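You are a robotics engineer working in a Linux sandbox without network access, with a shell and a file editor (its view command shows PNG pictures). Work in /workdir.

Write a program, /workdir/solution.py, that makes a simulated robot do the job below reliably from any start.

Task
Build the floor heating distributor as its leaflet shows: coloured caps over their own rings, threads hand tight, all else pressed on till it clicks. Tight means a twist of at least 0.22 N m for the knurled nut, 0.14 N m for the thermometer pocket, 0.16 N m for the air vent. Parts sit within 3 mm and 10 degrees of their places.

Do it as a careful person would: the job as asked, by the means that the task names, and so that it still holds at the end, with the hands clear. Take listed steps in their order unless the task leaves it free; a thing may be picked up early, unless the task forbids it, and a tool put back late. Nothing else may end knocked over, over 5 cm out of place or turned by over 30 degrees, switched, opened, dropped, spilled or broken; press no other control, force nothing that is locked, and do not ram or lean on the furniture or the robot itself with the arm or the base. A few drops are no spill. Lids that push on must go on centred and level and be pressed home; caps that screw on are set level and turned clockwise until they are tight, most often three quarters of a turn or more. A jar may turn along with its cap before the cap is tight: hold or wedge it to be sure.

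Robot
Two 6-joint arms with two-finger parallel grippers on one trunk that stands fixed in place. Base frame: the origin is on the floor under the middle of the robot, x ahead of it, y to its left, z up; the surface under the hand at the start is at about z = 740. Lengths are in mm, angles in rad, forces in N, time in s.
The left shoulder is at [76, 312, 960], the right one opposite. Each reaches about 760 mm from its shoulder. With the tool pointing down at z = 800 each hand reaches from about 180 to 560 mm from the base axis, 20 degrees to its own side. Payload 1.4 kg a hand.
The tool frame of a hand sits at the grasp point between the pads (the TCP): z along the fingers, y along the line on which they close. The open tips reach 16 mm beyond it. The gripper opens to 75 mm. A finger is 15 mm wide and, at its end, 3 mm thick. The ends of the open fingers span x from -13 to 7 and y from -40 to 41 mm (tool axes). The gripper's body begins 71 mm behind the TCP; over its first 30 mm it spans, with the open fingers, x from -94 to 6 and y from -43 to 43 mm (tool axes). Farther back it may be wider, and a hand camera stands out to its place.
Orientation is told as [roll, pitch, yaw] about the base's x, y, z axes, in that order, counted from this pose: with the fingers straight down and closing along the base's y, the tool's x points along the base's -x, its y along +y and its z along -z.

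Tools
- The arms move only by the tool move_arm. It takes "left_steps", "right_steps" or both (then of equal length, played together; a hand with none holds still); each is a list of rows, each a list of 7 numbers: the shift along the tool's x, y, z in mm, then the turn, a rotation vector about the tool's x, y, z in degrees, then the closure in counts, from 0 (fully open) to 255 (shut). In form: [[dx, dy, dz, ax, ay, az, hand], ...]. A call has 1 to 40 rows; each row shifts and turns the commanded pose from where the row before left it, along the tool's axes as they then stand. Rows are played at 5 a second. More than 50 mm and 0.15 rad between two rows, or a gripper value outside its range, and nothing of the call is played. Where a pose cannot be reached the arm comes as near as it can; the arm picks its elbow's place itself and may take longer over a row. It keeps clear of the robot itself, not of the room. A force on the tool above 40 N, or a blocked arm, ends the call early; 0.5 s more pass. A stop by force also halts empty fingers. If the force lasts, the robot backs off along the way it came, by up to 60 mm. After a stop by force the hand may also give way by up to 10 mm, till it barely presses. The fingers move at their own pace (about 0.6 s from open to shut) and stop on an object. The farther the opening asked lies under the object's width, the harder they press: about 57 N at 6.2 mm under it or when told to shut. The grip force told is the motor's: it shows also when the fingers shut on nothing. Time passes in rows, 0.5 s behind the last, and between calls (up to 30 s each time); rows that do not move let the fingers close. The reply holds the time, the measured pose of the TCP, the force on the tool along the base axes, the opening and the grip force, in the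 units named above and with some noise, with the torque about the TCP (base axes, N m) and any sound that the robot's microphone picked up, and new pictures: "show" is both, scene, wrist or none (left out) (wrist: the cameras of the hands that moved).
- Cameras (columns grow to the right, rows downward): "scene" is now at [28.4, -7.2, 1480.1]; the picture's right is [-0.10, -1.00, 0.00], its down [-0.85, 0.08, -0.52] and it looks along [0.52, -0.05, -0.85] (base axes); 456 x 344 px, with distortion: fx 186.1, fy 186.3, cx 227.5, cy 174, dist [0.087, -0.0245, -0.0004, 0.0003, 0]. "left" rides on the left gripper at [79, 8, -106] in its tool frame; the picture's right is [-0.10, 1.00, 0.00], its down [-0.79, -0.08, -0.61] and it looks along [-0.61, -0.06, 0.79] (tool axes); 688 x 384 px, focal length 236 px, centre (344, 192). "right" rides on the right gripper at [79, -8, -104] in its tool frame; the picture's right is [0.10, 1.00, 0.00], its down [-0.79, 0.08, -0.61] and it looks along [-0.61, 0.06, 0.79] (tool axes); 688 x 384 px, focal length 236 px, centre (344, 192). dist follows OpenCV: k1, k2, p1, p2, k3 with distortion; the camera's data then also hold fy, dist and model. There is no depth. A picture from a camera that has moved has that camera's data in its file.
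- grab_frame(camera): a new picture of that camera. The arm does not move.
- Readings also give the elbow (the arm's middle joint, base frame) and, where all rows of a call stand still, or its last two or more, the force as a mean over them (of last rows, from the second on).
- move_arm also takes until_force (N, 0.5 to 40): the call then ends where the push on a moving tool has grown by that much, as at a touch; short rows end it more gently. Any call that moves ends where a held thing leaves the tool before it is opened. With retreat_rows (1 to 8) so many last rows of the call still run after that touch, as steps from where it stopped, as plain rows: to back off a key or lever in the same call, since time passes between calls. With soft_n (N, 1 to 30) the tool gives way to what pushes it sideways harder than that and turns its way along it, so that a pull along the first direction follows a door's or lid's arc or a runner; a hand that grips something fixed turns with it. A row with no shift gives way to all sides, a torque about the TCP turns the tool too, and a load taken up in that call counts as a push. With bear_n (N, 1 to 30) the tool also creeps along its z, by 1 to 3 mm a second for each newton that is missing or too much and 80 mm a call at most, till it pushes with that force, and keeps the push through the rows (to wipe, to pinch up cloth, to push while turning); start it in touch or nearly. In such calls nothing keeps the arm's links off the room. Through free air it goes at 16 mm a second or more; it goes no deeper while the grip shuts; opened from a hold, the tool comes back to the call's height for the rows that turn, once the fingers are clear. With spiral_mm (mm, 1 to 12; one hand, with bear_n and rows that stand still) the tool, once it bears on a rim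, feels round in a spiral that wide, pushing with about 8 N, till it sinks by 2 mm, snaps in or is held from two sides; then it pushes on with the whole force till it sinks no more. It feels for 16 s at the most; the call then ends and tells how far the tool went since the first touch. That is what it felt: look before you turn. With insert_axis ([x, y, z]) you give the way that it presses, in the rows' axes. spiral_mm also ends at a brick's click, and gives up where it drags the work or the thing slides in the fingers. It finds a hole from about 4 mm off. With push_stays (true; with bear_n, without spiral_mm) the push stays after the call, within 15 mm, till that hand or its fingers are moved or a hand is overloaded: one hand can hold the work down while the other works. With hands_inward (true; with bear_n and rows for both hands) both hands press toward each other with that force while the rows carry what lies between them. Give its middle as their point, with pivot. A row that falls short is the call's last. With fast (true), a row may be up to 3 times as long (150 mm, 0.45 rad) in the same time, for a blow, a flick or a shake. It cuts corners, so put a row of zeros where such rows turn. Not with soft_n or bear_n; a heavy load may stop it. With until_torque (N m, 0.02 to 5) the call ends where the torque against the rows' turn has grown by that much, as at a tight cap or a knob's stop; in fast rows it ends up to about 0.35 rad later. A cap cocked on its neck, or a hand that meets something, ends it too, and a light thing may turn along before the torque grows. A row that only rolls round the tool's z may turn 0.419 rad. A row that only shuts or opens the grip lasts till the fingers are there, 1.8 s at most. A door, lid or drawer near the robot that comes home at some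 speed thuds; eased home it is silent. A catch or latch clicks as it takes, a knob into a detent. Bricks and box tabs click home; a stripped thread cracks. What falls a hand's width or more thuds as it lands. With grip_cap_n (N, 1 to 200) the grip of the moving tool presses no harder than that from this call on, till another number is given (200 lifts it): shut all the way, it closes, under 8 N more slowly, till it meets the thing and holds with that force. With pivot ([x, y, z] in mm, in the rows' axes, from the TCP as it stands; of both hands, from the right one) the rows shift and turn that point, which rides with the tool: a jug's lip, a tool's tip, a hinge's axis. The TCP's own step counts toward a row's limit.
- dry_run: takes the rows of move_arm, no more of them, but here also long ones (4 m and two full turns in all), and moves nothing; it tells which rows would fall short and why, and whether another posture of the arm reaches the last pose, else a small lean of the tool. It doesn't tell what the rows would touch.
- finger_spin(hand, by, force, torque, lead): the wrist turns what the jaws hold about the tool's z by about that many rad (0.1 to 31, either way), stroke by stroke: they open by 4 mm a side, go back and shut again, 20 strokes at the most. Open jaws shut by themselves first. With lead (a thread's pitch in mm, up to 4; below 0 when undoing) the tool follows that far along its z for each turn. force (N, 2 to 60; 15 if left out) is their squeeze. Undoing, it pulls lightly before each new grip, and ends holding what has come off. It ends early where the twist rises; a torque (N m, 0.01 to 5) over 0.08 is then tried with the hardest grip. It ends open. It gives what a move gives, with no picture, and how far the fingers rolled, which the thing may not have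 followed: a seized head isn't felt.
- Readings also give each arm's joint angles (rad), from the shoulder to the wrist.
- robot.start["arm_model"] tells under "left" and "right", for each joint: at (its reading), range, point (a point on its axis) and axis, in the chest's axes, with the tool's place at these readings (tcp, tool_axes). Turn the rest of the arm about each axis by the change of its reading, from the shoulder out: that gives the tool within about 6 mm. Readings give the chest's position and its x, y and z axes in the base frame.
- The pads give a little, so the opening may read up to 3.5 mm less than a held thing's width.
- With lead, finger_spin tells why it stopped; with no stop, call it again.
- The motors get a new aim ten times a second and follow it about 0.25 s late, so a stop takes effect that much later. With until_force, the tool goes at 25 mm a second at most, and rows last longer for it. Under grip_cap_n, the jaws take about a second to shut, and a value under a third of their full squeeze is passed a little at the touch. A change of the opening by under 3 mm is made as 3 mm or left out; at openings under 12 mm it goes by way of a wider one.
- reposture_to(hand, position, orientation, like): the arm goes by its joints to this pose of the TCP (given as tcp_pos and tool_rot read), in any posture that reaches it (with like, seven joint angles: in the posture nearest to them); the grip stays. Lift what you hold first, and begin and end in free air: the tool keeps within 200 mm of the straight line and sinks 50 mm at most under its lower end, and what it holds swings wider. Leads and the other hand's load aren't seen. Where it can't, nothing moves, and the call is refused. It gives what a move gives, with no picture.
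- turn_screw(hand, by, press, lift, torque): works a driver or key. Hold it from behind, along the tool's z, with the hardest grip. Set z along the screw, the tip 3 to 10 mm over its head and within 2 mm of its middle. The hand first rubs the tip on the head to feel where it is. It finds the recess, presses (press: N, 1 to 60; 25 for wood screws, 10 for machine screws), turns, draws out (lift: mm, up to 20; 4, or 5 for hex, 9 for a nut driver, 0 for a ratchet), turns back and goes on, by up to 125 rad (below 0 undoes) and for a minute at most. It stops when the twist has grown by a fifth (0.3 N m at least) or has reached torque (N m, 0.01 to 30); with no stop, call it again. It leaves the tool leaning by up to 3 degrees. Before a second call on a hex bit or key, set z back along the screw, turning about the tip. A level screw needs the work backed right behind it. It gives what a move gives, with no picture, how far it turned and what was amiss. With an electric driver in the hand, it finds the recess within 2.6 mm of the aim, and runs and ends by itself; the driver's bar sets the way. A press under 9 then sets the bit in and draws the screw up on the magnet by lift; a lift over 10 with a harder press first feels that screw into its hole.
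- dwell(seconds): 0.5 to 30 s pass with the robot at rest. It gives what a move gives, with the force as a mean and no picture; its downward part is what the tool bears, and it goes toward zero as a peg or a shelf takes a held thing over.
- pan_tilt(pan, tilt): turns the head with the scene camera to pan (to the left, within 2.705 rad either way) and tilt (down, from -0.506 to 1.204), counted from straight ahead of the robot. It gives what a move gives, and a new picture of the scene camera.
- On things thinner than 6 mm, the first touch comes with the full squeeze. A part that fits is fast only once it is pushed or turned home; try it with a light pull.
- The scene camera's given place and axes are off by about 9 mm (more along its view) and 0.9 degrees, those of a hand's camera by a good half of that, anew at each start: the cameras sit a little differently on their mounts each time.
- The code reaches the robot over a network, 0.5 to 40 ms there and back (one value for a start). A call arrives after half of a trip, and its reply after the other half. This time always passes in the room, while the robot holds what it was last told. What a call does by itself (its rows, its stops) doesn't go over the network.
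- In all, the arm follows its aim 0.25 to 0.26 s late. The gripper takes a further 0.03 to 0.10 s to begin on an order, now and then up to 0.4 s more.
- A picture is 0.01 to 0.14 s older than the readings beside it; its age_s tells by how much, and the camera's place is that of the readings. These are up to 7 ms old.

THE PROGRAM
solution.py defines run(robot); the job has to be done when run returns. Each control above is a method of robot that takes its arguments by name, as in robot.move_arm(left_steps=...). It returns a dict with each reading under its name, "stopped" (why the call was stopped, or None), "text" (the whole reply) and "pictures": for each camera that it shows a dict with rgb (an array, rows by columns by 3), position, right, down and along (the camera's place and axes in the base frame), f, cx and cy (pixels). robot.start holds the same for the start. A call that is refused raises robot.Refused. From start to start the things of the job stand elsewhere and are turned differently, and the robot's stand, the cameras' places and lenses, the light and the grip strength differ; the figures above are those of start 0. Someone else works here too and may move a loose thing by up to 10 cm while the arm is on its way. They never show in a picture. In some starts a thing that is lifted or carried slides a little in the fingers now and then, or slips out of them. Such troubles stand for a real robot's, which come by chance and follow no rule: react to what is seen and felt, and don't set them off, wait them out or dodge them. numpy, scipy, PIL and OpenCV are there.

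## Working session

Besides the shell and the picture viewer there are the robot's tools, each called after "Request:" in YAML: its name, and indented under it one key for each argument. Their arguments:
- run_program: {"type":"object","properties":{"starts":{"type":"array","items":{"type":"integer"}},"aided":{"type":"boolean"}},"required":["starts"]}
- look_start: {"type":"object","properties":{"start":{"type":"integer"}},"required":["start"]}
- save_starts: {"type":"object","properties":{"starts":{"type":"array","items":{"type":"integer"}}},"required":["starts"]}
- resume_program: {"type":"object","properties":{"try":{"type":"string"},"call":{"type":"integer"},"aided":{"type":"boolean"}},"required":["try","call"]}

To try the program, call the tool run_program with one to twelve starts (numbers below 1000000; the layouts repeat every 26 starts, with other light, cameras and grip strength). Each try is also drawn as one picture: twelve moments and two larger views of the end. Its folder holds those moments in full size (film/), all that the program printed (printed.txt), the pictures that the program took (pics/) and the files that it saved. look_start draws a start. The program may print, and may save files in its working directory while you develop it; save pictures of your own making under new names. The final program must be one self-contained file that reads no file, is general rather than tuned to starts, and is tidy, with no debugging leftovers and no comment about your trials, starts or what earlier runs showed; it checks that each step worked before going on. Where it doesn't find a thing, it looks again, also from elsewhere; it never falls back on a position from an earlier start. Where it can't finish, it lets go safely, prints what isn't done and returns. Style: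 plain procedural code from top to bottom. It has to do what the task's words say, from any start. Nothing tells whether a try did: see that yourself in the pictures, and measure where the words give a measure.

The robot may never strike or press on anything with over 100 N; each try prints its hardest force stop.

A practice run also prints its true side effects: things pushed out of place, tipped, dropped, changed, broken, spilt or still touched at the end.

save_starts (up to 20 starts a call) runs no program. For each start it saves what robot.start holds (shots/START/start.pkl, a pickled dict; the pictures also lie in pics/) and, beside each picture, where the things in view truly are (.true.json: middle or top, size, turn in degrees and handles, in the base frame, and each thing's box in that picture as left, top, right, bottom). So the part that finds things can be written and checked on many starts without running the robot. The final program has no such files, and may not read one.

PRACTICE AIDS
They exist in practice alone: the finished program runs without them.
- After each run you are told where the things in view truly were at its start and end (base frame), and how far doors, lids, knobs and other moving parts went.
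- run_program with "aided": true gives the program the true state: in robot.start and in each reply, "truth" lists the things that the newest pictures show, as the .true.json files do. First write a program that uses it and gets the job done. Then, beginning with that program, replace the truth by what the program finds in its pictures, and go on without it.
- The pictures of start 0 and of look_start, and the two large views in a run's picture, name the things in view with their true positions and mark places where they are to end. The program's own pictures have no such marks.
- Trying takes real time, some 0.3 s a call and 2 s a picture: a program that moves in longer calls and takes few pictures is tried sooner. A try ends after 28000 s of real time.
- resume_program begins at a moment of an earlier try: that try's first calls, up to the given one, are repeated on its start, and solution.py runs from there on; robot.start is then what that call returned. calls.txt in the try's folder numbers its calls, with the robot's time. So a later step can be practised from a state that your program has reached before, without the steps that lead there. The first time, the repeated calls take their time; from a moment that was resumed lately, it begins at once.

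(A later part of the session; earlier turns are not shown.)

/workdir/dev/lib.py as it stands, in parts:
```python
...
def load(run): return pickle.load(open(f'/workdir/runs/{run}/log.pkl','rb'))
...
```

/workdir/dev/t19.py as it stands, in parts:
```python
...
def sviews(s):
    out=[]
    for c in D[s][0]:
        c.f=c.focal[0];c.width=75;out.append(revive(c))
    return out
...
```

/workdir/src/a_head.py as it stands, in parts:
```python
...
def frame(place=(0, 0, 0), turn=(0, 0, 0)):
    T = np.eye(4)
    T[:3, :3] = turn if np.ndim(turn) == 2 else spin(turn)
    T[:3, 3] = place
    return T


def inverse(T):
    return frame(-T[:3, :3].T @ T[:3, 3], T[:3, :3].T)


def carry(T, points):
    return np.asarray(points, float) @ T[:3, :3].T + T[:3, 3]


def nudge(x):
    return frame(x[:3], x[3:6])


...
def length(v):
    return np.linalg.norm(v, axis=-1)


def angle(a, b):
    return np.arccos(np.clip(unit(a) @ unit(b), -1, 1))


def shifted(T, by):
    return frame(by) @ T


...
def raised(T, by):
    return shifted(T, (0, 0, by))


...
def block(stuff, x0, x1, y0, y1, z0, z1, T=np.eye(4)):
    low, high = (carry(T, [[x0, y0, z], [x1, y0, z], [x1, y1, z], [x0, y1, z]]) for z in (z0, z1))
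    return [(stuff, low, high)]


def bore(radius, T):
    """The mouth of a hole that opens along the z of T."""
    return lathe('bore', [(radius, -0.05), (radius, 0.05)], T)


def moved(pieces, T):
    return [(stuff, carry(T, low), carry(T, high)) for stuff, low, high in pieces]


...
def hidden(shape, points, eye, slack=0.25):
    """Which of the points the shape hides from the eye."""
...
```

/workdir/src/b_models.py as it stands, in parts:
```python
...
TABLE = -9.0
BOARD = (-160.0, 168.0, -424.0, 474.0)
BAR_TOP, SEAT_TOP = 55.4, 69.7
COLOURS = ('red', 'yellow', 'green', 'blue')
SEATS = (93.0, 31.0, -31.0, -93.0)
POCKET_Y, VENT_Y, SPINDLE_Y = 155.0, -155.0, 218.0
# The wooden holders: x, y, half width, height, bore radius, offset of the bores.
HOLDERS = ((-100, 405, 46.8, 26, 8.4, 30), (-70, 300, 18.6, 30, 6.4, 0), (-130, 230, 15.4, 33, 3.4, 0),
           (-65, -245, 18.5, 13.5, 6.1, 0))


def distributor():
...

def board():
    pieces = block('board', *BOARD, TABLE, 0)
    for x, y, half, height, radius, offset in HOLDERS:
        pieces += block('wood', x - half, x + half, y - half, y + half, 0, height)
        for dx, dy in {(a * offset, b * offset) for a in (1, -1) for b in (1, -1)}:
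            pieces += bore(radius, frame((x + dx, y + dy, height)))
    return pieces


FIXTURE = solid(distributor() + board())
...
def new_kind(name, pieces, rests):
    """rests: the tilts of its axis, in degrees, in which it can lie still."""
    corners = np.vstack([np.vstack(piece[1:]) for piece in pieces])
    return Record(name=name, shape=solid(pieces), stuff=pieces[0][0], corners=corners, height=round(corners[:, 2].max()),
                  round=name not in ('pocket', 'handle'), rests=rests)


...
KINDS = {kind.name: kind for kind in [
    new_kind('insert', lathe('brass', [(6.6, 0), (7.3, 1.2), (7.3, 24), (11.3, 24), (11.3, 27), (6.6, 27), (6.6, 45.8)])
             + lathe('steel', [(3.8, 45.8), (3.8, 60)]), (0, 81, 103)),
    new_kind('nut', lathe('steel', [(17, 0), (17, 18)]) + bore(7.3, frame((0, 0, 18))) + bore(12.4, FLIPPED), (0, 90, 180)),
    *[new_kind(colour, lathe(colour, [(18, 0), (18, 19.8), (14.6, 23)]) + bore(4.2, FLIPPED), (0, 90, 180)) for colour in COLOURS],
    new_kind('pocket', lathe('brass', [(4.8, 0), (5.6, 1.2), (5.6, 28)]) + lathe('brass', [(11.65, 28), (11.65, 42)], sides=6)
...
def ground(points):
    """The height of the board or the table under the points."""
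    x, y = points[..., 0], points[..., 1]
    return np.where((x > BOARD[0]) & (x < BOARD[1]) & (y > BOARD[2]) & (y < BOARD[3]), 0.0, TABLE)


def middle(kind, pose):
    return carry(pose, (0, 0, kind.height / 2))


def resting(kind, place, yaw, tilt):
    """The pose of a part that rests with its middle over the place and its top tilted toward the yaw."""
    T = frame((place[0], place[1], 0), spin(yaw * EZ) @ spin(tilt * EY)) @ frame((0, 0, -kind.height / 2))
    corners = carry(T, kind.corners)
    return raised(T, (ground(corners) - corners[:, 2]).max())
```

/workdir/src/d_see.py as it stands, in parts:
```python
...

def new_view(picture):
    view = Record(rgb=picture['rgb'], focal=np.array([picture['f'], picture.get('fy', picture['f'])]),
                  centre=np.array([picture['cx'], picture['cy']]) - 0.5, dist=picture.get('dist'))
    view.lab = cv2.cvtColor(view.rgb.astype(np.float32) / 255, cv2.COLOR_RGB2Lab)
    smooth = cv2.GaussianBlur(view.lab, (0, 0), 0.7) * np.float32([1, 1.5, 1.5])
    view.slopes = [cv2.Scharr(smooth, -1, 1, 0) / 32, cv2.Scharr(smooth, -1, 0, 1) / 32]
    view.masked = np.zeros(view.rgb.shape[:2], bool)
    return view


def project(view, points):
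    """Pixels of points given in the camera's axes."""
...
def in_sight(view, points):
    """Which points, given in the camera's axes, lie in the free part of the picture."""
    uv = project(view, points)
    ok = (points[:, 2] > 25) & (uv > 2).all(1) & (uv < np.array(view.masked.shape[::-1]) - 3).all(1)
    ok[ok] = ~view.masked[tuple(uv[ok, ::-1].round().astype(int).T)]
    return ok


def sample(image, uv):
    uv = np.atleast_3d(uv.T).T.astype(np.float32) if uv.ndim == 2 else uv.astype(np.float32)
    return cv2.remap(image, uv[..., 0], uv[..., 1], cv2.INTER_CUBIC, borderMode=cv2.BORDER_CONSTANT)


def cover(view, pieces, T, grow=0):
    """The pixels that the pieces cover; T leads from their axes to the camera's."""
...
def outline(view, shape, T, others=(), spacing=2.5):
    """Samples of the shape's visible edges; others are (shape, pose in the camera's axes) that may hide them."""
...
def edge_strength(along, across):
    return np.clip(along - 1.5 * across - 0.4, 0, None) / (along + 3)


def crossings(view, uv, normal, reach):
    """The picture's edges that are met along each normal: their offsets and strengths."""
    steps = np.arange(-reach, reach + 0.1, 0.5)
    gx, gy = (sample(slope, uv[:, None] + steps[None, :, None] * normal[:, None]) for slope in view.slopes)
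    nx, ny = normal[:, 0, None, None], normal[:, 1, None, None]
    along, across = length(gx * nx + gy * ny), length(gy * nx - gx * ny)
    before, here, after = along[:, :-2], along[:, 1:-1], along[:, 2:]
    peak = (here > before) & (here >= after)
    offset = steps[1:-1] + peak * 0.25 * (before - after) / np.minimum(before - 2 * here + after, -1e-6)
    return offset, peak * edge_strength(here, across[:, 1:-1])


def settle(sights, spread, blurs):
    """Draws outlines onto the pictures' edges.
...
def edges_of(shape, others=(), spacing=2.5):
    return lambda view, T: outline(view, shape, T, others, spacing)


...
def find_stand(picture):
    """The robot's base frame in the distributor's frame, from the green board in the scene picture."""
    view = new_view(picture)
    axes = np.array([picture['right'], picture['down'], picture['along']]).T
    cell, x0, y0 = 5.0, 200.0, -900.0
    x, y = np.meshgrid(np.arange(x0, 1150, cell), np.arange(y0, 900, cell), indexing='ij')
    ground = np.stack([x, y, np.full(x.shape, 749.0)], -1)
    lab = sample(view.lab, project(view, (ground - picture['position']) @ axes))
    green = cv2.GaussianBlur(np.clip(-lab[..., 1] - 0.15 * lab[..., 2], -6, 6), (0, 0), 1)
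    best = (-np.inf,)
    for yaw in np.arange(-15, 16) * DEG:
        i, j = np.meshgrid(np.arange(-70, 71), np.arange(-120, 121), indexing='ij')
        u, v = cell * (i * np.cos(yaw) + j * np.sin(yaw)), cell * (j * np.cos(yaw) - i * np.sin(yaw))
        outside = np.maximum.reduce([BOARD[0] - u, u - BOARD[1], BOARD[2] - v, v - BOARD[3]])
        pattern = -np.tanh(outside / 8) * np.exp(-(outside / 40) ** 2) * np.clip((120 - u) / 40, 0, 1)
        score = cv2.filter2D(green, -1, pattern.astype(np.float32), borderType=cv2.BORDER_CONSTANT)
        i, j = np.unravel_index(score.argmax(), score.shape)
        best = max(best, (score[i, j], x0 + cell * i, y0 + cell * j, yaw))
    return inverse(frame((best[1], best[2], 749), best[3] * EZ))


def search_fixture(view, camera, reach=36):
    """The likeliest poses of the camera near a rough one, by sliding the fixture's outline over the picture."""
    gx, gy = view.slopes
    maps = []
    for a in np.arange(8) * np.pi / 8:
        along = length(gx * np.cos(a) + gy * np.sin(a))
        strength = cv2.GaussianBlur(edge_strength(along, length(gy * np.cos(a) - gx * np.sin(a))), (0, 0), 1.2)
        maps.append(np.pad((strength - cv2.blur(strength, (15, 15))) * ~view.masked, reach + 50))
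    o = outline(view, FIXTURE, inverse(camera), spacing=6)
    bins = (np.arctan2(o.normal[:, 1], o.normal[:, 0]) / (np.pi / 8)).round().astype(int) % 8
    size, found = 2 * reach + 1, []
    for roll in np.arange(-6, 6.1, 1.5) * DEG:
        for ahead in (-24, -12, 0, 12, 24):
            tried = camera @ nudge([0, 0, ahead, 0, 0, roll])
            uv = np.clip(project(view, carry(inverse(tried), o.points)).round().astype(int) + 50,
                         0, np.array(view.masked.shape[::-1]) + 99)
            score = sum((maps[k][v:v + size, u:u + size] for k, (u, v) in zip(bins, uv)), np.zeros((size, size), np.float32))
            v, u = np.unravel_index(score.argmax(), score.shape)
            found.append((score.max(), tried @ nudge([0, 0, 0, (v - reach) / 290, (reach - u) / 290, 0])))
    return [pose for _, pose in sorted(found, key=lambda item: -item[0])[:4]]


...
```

View /workdir/v/a.png

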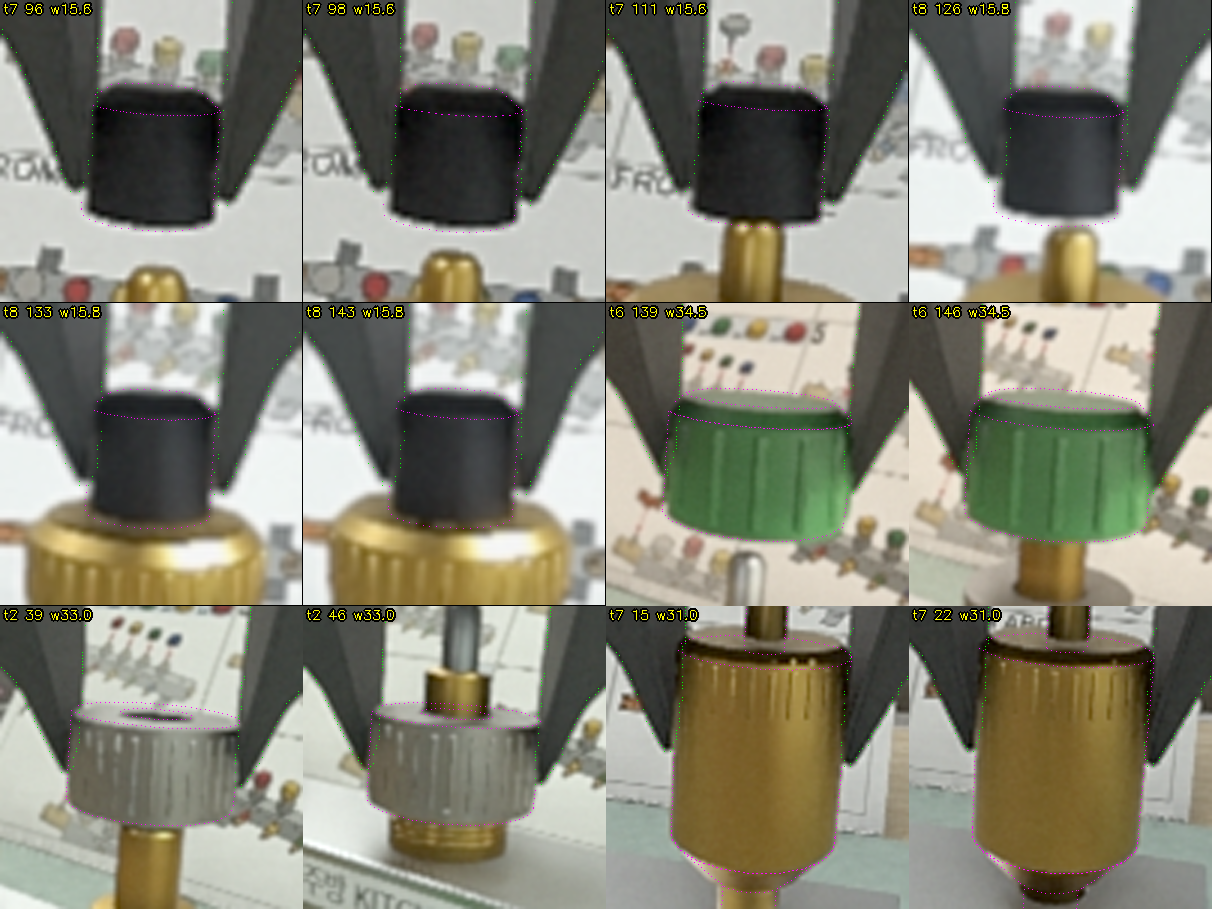

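```bash
cd /workdir; python3 - <<'E'
s=open('src/b_models.py').read()
s=s.replace('''BOARD = (-160.0, 168.0, -424.0, 474.0)
''','''BOARD = (-160.0, 168.0, -424.0, 474.0)
BENCH = (-420.0, 150.0, -595.0, 625.0)  # the free part of the table
''').replace('''# The wooden holders: x, y, half width, height, bore radius, offset of the bores.
HOLDERS = ((-100, 405, 46.8, 26, 8.4, 30), (-70, 300, 18.6, 30, 6.4, 0), (-130, 230, 15.4, 33, 3.4, 0),
           (-65, -245, 18.5, 13.5, 6.1, 0))
''','''# The wooden holders: x, y, half width, height, bore radius, offset of the bores.
HOLDERS = {'insert': (-100, 405, 46.8, 26, 8.4, 30), 'pocket': (-70, 300, 18.6, 30, 6.4, 0),
           'dial': (-130, 230, 15.4, 33, 3.4, 0), 'vent': (-65, -245, 18.5, 13.5, 6.1, 0)}
''').replace('''def board():
    pieces = block('board', *BOARD, TABLE, 0)
    for x, y, half, height, radius, offset in HOLDERS:
        pieces += block('wood', x - half, x + half, y - half, y + half, 0, height)
        for dx, dy in {(a * offset, b * offset) for a in (1, -1) for b in (1, -1)}:
            pieces += bore(radius, frame((x + dx, y + dy, height)))
    return pieces
''','''def holes(name):
    """Where the holder for this kind of part has its bores."""
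    x, y, *_, offset = HOLDERS[name]
    return sorted({(x + a * offset, y + b * offset) for a in (1, -1) for b in (1, -1)})


def board():
    pieces = block('board', *BOARD, TABLE, 0)
    for name, (x, y, half, height, radius, _) in HOLDERS.items():
        pieces += block('wood', x - half, x + half, y - half, y + half, 0, height)
        for hole in holes(name):
            pieces += bore(radius, frame((*hole, height)))
    return pieces
''').replace("round=name not in ('pocket', 'handle'), rests=rests)","reach=length(corners - (0, 0, corners[:, 2].max() / 2)).max(), rests=rests)")
s=s.replace('''    corners = carry(T, kind.corners)
    return raised(T, (ground(corners) - corners[:, 2]).max())
''','''    corners = carry(T, kind.corners)
    floor = BAR_TOP if abs(place[0]) < 20 and abs(place[1]) < 185 else ground(corners)
    return raised(T, (floor - corners[:, 2]).max())
''')
open('src/b_models.py','w').write(s)

s=open('src/d_see.py').read()
s=s.replace('''def new_view(picture):
    view = Record(rgb=picture['rgb'], focal=np.array([picture['f'], picture.get('fy', picture['f'])]),
                  centre=np.array([picture['cx'], picture['cy']]) - 0.5, dist=picture.get('dist'))
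    view.lab = cv2.cvtColor(view.rgb.astype(np.float32) / 255, cv2.COLOR_RGB2Lab)
    smooth = cv2.GaussianBlur(view.lab, (0, 0), 0.7) * np.float32([1, 1.5, 1.5])
    view.slopes = [cv2.Scharr(smooth, -1, 1, 0) / 32, cv2.Scharr(smooth, -1, 0, 1) / 32]
    view.masked = np.zeros(view.rgb.shape[:2], bool)
    return view
''','''def lab_of(rgb):
    return cv2.cvtColor(rgb.astype(np.float32) / 255, cv2.COLOR_RGB2Lab)


def slopes_of(rgb):
    smooth = cv2.GaussianBlur(lab_of(rgb), (0, 0), 0.7) * np.float32([1, 1.5, 1.5])
    return cv2.Scharr(smooth, -1, 1, 0) / 32, cv2.Scharr(smooth, -1, 0, 1) / 32


def new_view(picture):
    return Record(rgb=picture['rgb'], focal=np.array([picture['f'], picture.get('fy', picture['f'])]),
                  centre=np.array([picture['cx'], picture['cy']]) - 0.5, dist=picture.get('dist'),
                  slopes=slopes_of(picture['rgb']), masked=np.zeros(picture['rgb'].shape[:2], bool))
''').replace("lab = sample(view.lab, project","lab = sample(lab_of(view.rgb), project")
s=s.replace('''def search_fixture(view, camera, reach=36):
    """The likeliest poses of the camera near a rough one, by sliding the fixture's outline over the picture."""
    gx, gy = view.slopes
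    maps = []
    for a in np.arange(8) * np.pi / 8:
        along = length(gx * np.cos(a) + gy * np.sin(a))
        strength = cv2.GaussianBlur(edge_strength(along, length(gy * np.cos(a) - gx * np.sin(a))), (0, 0), 1.2)
        maps.append(np.pad((strength - cv2.blur(strength, (15, 15))) * ~view.masked, reach + 50))
    o = outline(view, FIXTURE, inverse(camera), spacing=6)
    bins = (np.arctan2(o.normal[:, 1], o.normal[:, 0]) / (np.pi / 8)).round().astype(int) % 8
''','''def search_fixture(view, camera, reach=36):
    """The likeliest poses of the camera near a rough one, by sliding the fixture's outline over the picture."""
    maps = [np.pad(strength, reach + 50) for strength in edge_maps(view)]
    o = outline(view, FIXTURE, inverse(camera), spacing=6)
    bins = directions(o.normal)
''').replace('''def crossings(view''','''def edge_maps(view):
    """How much the picture's edges stand out, for eight directions."""
    gx, gy = view.slopes
    maps = []
    for a in np.arange(8) * np.pi / 8:
        cos, sin = np.float32(np.cos(a)), np.float32(np.sin(a))
        strength = cv2.GaussianBlur(edge_strength(length(gx * cos + gy * sin), length(gy * cos - gx * sin)), (0, 0), 1.2)
        maps.append((strength - cv2.blur(strength, (15, 15))) * ~view.masked)
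    return np.array(maps)


def directions(normal):
    return (np.arctan2(normal[:, 1], normal[:, 0]) / (np.pi / 8)).round().astype(int) % 8


def crossings(view''')
open('src/d_see.py','w').write(s)
E
cat > src/e_find.py <<'E'


# --------------------------------------------------------------------------------- finding the parts

# Hue and its tolerance in degrees, and the least saturation, from logarithms of the colours' ratios.
TINTS = {'red': (8, 18, 0.3), 'orange': (46, 14, 0.3), 'brass': (73, 14, 0.27), 'yellow': (82, 11, 0.5),
         'green': (135, 24, 0.22), 'blue': (235, 25, 0.22)}
BOARD_TINT = np.float32([-0.1, 0, -0.03])
SURE, LIKELY = 0.42, 0.3  # how well a part has to match the pictures


def log_colours(rgb):
    return np.log(cv2.GaussianBlur(rgb.astype(np.float32), (0, 0), 0.6) + 8)


def grey_of(view, earlier):
    """The colour that a grey as bright as the board has in this view."""
    points = np.mgrid[-150:150:20, -410:470:20, 1:2].reshape(3, -1).T.astype(float)
    points = points[in_sight(view, carry(inverse(view.camera), points))]
    points = points[~hidden(FIXTURE, points, view.camera[:3, 3])]
    colours = log_colours(view.rgb)
    if len(points) < 50:
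        return earlier - earlier[1] + np.median(colours[~view.masked][:, 1])
    return np.median(sample(colours, project(view, carry(inverse(view.camera), points)))[0], 0) - BOARD_TINT


def tints(view):
    """How much each pixel looks like each stuff."""
    def ramp(x, width):
        return np.clip(0.5 + x / width, 0, 1)

    r, g, b = cv2.split(log_colours(view.rgb) - view.grey)
    saturation, hue = cv2.cartToPolar(r - g, g - b, angleInDegrees=True)
    maps = {stuff: ramp(spread - abs((hue - own + 180) % 360 - 180), 8) * ramp(saturation - least, 0.12)
            for stuff, (own, spread, least) in TINTS.items()}
    maps['steel'] = ramp(0.075 - saturation, 0.06) * ramp(g + 1.1, 0.4)
    maps['black'] = ramp(-g - 0.65, 0.6) * ramp(0.2 - saturation, 0.1)
    return maps


def patch(view, point, radius, coarsest=0.0):
    """The piece of a view around a point, with pixels at least so many mm wide there."""
    ahead = carry(inverse(view.camera), point)
    per_mm = view.focal[0] / max(ahead[2], 60)
    half = radius * per_mm * length(ahead) / max(ahead[2], 60) + 8
    size = np.array(view.masked.shape[::-1])
    (u0, v0), (u1, v1) = (np.clip(project(view, ahead) + sign * half, 16 * (sign > 0), size - 16 * (sign < 0)).astype(int)
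                          for sign in (-1, 1))
    full = np.array([u1 - u0, v1 - v0])
    size = np.ceil(full / max(1, coarsest * per_mm)).astype(int)
    rgb, masked = (cv2.resize(image[v0:v1, u0:u1], size, interpolation=cv2.INTER_AREA)
                   for image in (view.rgb, view.masked * np.uint8(255)))
    piece = Record(rgb=rgb, masked=masked > 0, focal=view.focal * size / full, dist=None, slopes=slopes_of(rgb),
                   centre=(view.centre - (u0, v0) + 0.5) * size / full - 0.5, camera=view.camera, grey=view.grey)
    piece.tints, piece.others = tints(piece), []
    return piece


def best_views(views, point, count=3):
    """The views that show the point best: from near, with little in the way."""
    around = point + 12 * np.array([EX, -EX, EY, -EY, EZ])
    ranked = []
    for view in views:
        shown = in_sight(view, carry(inverse(view.camera), around)) & ~hidden(FIXTURE, around, view.camera[:3, 3])
        if shown.sum() >= 3:
            ranked.append((length(view.camera[:3, 3] - point) * (6 - shown.sum()) ** 0.7, len(ranked), view))
    return [view for *_, view in sorted(ranked)[:count]]


def patches_at(job, views, point, radius, but=None):
    """Pieces of the views around a point, each with the things that may hide what lies there."""
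    things = [(FIXTURE, np.eye(4))] + [(part.kind.shape, part.pose) for part in job.parts
                                       if part.pose is not None and part is not but and length(part.pose[:3, 3] - point) < 200]
    pieces = [patch(view, point, radius) for view in views]
    for piece in pieces:
        piece.others = [(shape, inverse(piece.camera) @ pose) for shape, pose in things]
    return pieces


def match(pieces, kind, pose):
    """How well the part in this pose explains the edges and colours; None where too little of it shows."""
    marks, weights = [], []
    for piece in pieces:
        o = outline(piece, kind.shape, inverse(piece.camera) @ pose, piece.others, 1.5)
        own = o.rim & (o.stuff == kind.stuff)
        if own.sum() >= 12:
            offset, strength = crossings(piece, o.uv, o.normal, 2.5)
            edges = (strength * np.exp(-0.5 * (offset / 1.1) ** 2)).max(1).mean()
            inside, outside = (sample(piece.tints[kind.stuff], o.uv[own] + step * o.normal[own]).mean() for step in (-2, 2.5))
            marks.append(edges + 0.4 * (inside - outside))
            weights.append(own.sum())
    return np.average(marks, weights=weights) if marks else None


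def refine(pieces, kind, pose, spread, blurs=(2.5, 1.5, 1, 0.8)):
    """The pose drawn onto the edges; spread tells how far it may shift and turn, in the distributor's axes."""
    at = frame(middle(kind, pose))
    sights = [(piece, inverse(piece.camera) @ at, inverse(at) @ pose, edges_of(kind.shape, piece.others, 1.8))
              for piece in pieces]
    return at @ nudge(settle(sights, spread, blurs)[0]) @ inverse(at) @ pose


def fit_part(pieces, kind, pose, blurs=(2.5, 1.5, 1, 0.8)):
    """The match and pose of a part near this pose: as it rests there, or leaning if that is clearly better."""
    flat = refine(pieces, kind, pose, (5, 5, 0.3, 0.01, 0.01, 0.2), blurs)
    leant = refine(pieces, kind, flat, (3, 3, 2, 0.15, 0.15, 0.15), blurs)
    marks = [match(pieces, kind, T) or 0 for T in (flat, leant)]
    return (marks[1], leant) if marks[1] > marks[0] + 0.04 else (marks[0], flat)


def rest_poses(kind, place):
    """The poses in which a part of this kind may lie about the place."""
    poses = []
    for tilt in kind.rests:
        period = 360 if 0 < tilt < 180 else {'pocket': 60, 'handle': 180}.get(kind.name, 1)
        poses += [resting(kind, place, yaw * DEG, tilt * DEG) for yaw in range(0, period, 15)]
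    if kind.height < 25:
        for yaw in np.arange(4) * np.pi / 2:
            away = 22 * np.array([np.cos(yaw), np.sin(yaw)])
            if ground(place[:2] - away) > ground(place[:2] + away):
                poses += [resting(kind, place, yaw, tilt * DEG) for tilt in (24, 204)]
    if kind.name in HOLDERS:
        poses += [frame((*hole, 2.5)) for hole in holes(kind.name) if length(hole - place[:2]) < 25]
    return poses


def identify(job, views, kinds, place, but=None):
    """For each of the kinds, the best match and pose of such a part near the place."""
    views = best_views(views, place)
    if not views:
        return []
    radius = max(kind.reach for kind in kinds) + 22
    shifts = np.mgrid[-14:15:2, -14:15:2, 0:1].reshape(3, -1).T
    coarse = [patch(view, place, radius, 1.2) for view in views]
    for piece in coarse:
        piece.edges = edge_maps(piece)
        ahead = carry(inverse(piece.camera), place + np.vstack([np.zeros(3), shifts]))
        piece.shifts = project(piece, ahead[1:]) - project(piece, ahead[0])
    fine, found = patches_at(job, views, place, radius, but), []
    for kind in kinds:
        tried = []
        for pose in rest_poses(kind, place):
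            score = np.zeros(len(shifts))
            for piece in coarse:
                o = outline(piece, kind.shape, inverse(piece.camera) @ pose, spacing=3)
                own = o.rim & (o.stuff == kind.stuff)
                if own.sum() >= 5:
                    uv = o.uv + piece.shifts[:, None]
                    u, v = np.clip(uv.round().astype(int), 0, np.array(piece.masked.shape[::-1]) - 1).T
                    inside, outside = (sample(piece.tints[kind.stuff], uv[:, own] + step * o.normal[own]).mean(1)
                                       for step in (-2, 2.5))
                    score += 2 * piece.edges[directions(o.normal)[:, None], v, u].mean(0) + 0.5 * (inside - outside)
            tried.append((score.max() / len(coarse), shifted(pose, shifts[score.argmax()])))
        tried.sort(key=lambda item: -item[0])
        picks = []
        for score, pose in tried:
            if len(picks) < 3 and score > max(0.12, 0.7 * tried[0][0]) and all(
                    angle(pose[:3, 2], other[:3, 2]) > 0.3 or kind.name == 'handle' for other in picks):
                picks.append(pose)
        if picks:
            found.append((*max((fit_part(fine, kind, pose) for pose in picks), key=lambda item: item[0]), kind))
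    return found


def coloured_spots(job, views, stuffs):
    """Places on the bench over which the views agree that there is something of these stuffs."""
    x, y = np.mgrid[BENCH[0]:BENCH[1]:4, BENCH[2]:BENCH[3]:4]
    points = np.stack([x, y, x * 0], -1)
    floor = np.where((abs(x) < 20) & (abs(y) < 185), BAR_TOP, ground(points))
    layers = np.vstack([points + (floor + height)[..., None] * EZ for height in (12, 40)])
    votes, voters = {stuff: 0 for stuff in stuffs}, 0
    for view in views:
        to_camera = inverse(view.camera)
        known = [piece for piece in distributor() if piece[0] != 'steel' or 'steel' in stuffs]
        known += [piece for part in job.parts if part.pose is not None for piece in moved(part.kind.shape.pieces, part.pose)]
        free = (~view.masked & ~cover(view, known, to_camera, 2)).astype(np.float32)
        ahead = carry(to_camera, layers)
        uv, maps = project(view, ahead), tints(view)
        weight = np.clip(sample(free, uv), 0, 1) * (ahead[..., 2] > 40) * (300 / (length(ahead) + 100)) ** 2
        voters = voters + weight
        for stuff in stuffs:
            votes[stuff] = votes[stuff] + weight * sample(maps[stuff], uv)
    spots = []
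    for stuff in stuffs:
        share = cv2.GaussianBlur(votes[stuff] / (voters + 0.08), (0, 0), 1.0 if stuff == 'black' else 1.5)
        share = share if stuff == 'steel' else share[:len(x)]
        peaks = np.argwhere((share == cv2.dilate(share, np.ones((9, 9), np.uint8))) & (share > 0.2))
        peaks = sorted(peaks, key=lambda ij: -share[tuple(ij)])[:24]
        spots += [(stuff, layers[i % len(x), j] + 5 * EZ) for i, j in peaks]
    return spots


def overlapping(kind, pose, other):
    """Whether a part in this pose would lie where the other one is."""
    axes = [carry(T, np.outer(np.linspace(0.15, 0.85, 5) * k.height, EZ)) for k, T in ((kind, pose), (other.kind, other.pose))]
    return length(axes[0][:, None] - axes[1]).min() < 12


def find_parts(job, views, least=SURE):
    """Looks in the views for all parts whose places are not known."""
    missing = [part for part in job.parts if part.pose is None and part.arm is None]
    kinds = {part.kind.name: part.kind for part in missing}.values()
    found = []
    for stuff, place in coloured_spots(job, views, sorted({kind.stuff for kind in kinds})) if missing else []:
        found += identify(job, views, [kind for kind in kinds if kind.stuff == stuff], place)
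    for mark, pose, kind in sorted(found, key=lambda item: -item[0]):
        part = next((part for part in missing if part.kind is kind and part.pose is None), None)
        if part and mark > least and not any(other.pose is not None and overlapping(kind, pose, other) for other in job.parts):
            part.pose, part.mark = pose, mark
    return found
E
cat >> dev/lib.py <<'E'
NAMES=['insert']*4+['nut']*4+list(COLOURS)+['pocket','vent','dial','tip','handle']
def parts(): return [Record(kind=KINDS[n],pose=None,arm=None,mark=0,seat=None) for n in NAMES]
E
cat > dev/t24.py <<'E'
from t19 import *
GT=pickle.load(open('gt.pkl','rb'));OUT={}
for s in map(int,sys.argv[1:]):
    V=sviews(s);V=V[:7]+V[11:18]+V[7:11]+V[18:];g=np.zeros(3)
    for v in V: v.grey=g=grey_of(v,g);v.slopes=None
    job=Record(parts=parts());t0=time.process_time();found=find_parts(job,V,0.2);dt=time.process_time()-t0;line=''
    for p in job.parts:
        if p.pose is None: line+=f' [{p.kind.name} MISSING]';continue
        c=middle(p.kind,p.pose);e=[(length(middle(p.kind,P)-c),angle(P[:3,2],p.pose[:3,2])/DEG) for n,P in GT[s] if n==p.kind.name]
        d,a=min(e) if e else (0,0);line+=f' {p.kind.name[:3]}{p.mark*100:.0f}'+(f'<{d:.0f}mm,{a:.0f}>' if d>2.5 or a>7 else '')
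    wrong=sorted([(m,k.name) for m,P,k in found if not any(p.kind is k and p.pose is not None and length(middle(k,p.pose)-middle(k,P))<12 for p in job.parts)])[::-1]
    print(s,f'{dt:.0f}s n{len(found)}',line,'| wrong',' '.join(f'{n[:3]}{m*100:.0f}' for m,n in wrong[:5]),flush=True)
    pickle.dump([(p.kind.name,p.pose) for p in job.parts],open(f'found{s}.pkl','wb'))
E
cd dev; export OMP_NUM_THREADS=1; (python3 t24.py 0 1 2 3 4 5 > o1 2>&1 &  python3 t24.py 6 7 8 9 10 11 > o2 2>&1; wait); cat o1 o2
```

```text
0 27s n107  ins70 ins68 ins67 ins65 nut85 nut75 nut75 nut73 red93<2mm,179> yel88<2mm,179> gre87<2mm,179> blu89<2mm,179> poc76 ven63 dia66 tip67<0mm,90> han58 | wrong tip52 tip49 tip48 han47 tip46
1 29s n122  ins62 ins61 ins59 ins56 nut87 nut85 nut84 nut76 red91<1mm,179> yel88<3mm,178> gre88<2mm,179> blu93<2mm,179> poc55 ven77 dia73 tip87<2mm,179> han67 | wrong tip57 tip55 tip52 tip49 tip49
2 27s n115  ins67 ins64 ins63 ins57 nut90 nut82 nut73 nut69 red91<3mm,179> yel88 gre85<2mm,179> blu89<3mm,179> poc62 ven62 dia73 tip88 han69 | wrong tip49 poc45 yel45 ven44 poc43
3 31s n117  ins69 ins63 ins61 ins60 nut84 nut82 nut76 nut68<7mm,164> red90<2mm,179> yel91<3mm,179> gre78 blu93<3mm,179> poc66<4mm,2> ven57 dia70 tip77 han71 | wrong han67 nut57 tip52 nut51 yel47
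4 29s n121  ins66 ins60 ins58 ins53 nut88 nut88 nut75<4mm,0> nut58 red89<2mm,179> yel91<2mm,179> gre87<2mm,179> blu86<2mm,179> poc75<493mm,136> ven65 dia60 tip83<1mm,180> han69 | wrong ins70 poc69 tip69 tip65 tip59
5 28s n112  ins63 ins62 ins60 ins57 nut80 nut78 nut77 nut59<3mm,0> red88<2mm,179> yel86<2mm,179> gre82<2mm,179> blu88<2mm,179> poc69 ven63 dia64 tip79 han67 | wrong tip60 tip60 tip48 tip47 tip46
6 28s n114  ins67 ins66 ins65 ins62 nut85 nut84 nut82 nut60 red86<3mm,179> yel89<2mm,179> gre83 blu91<2mm,179> poc68 ven71 dia31<799mm,67> tip83 han66 | wrong tip61 tip53 tip47 tip45 poc42
7 28s n114  ins63<3mm,1> ins60 ins60<4mm,1> ins59 nut86 nut83 nut79 nut72 red93<2mm,179> yel90<2mm,177> gre91<2mm,179> blu90<3mm,179> poc68 ven76 dia73 tip78 han73 | wrong tip55 tip50 tip50 poc44 tip40
8 28s n117  ins63 ins61 ins61 ins60 nut83 nut83 nut78 nut77 red87<3mm,179> yel87<2mm,178> gre83<2mm,180> blu86<2mm,178> poc66 ven70 dia65 tip72<1mm,175> han63 | wrong tip57 tip49 han46 han46 han45
9 29s n115  ins69 ins67 ins67 ins57 nut87 nut85 nut83 nut68 red89<3mm,178> yel90<2mm,179> gre90<2mm,179> blu94<2mm,179> poc77 ven80 dia71 tip84<1mm,178> han67 | wrong tip64 tip60 tip57 tip54 dia51
10 29s n123  ins66 ins62 ins61 ins61 nut96<2mm,8> nut93 nut86 nut82 red92<2mm,179> yel88<2mm,178> gre89<2mm,180> blu89<3mm,180> poc59 ven59 dia56 tip76 han78 | wrong tip64 tip63 ven51 ins51 poc48
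11 31s n125  ins63 ins63 ins59 ins52 nut86 nut85 nut73 nut71 red88<2mm,179> yel83 gre83 blu90<3mm,179> poc67 ven59 dia56 tip75<1mm,176> han71 | wrong tip60 tip55 tip53 ven49 poc46
```

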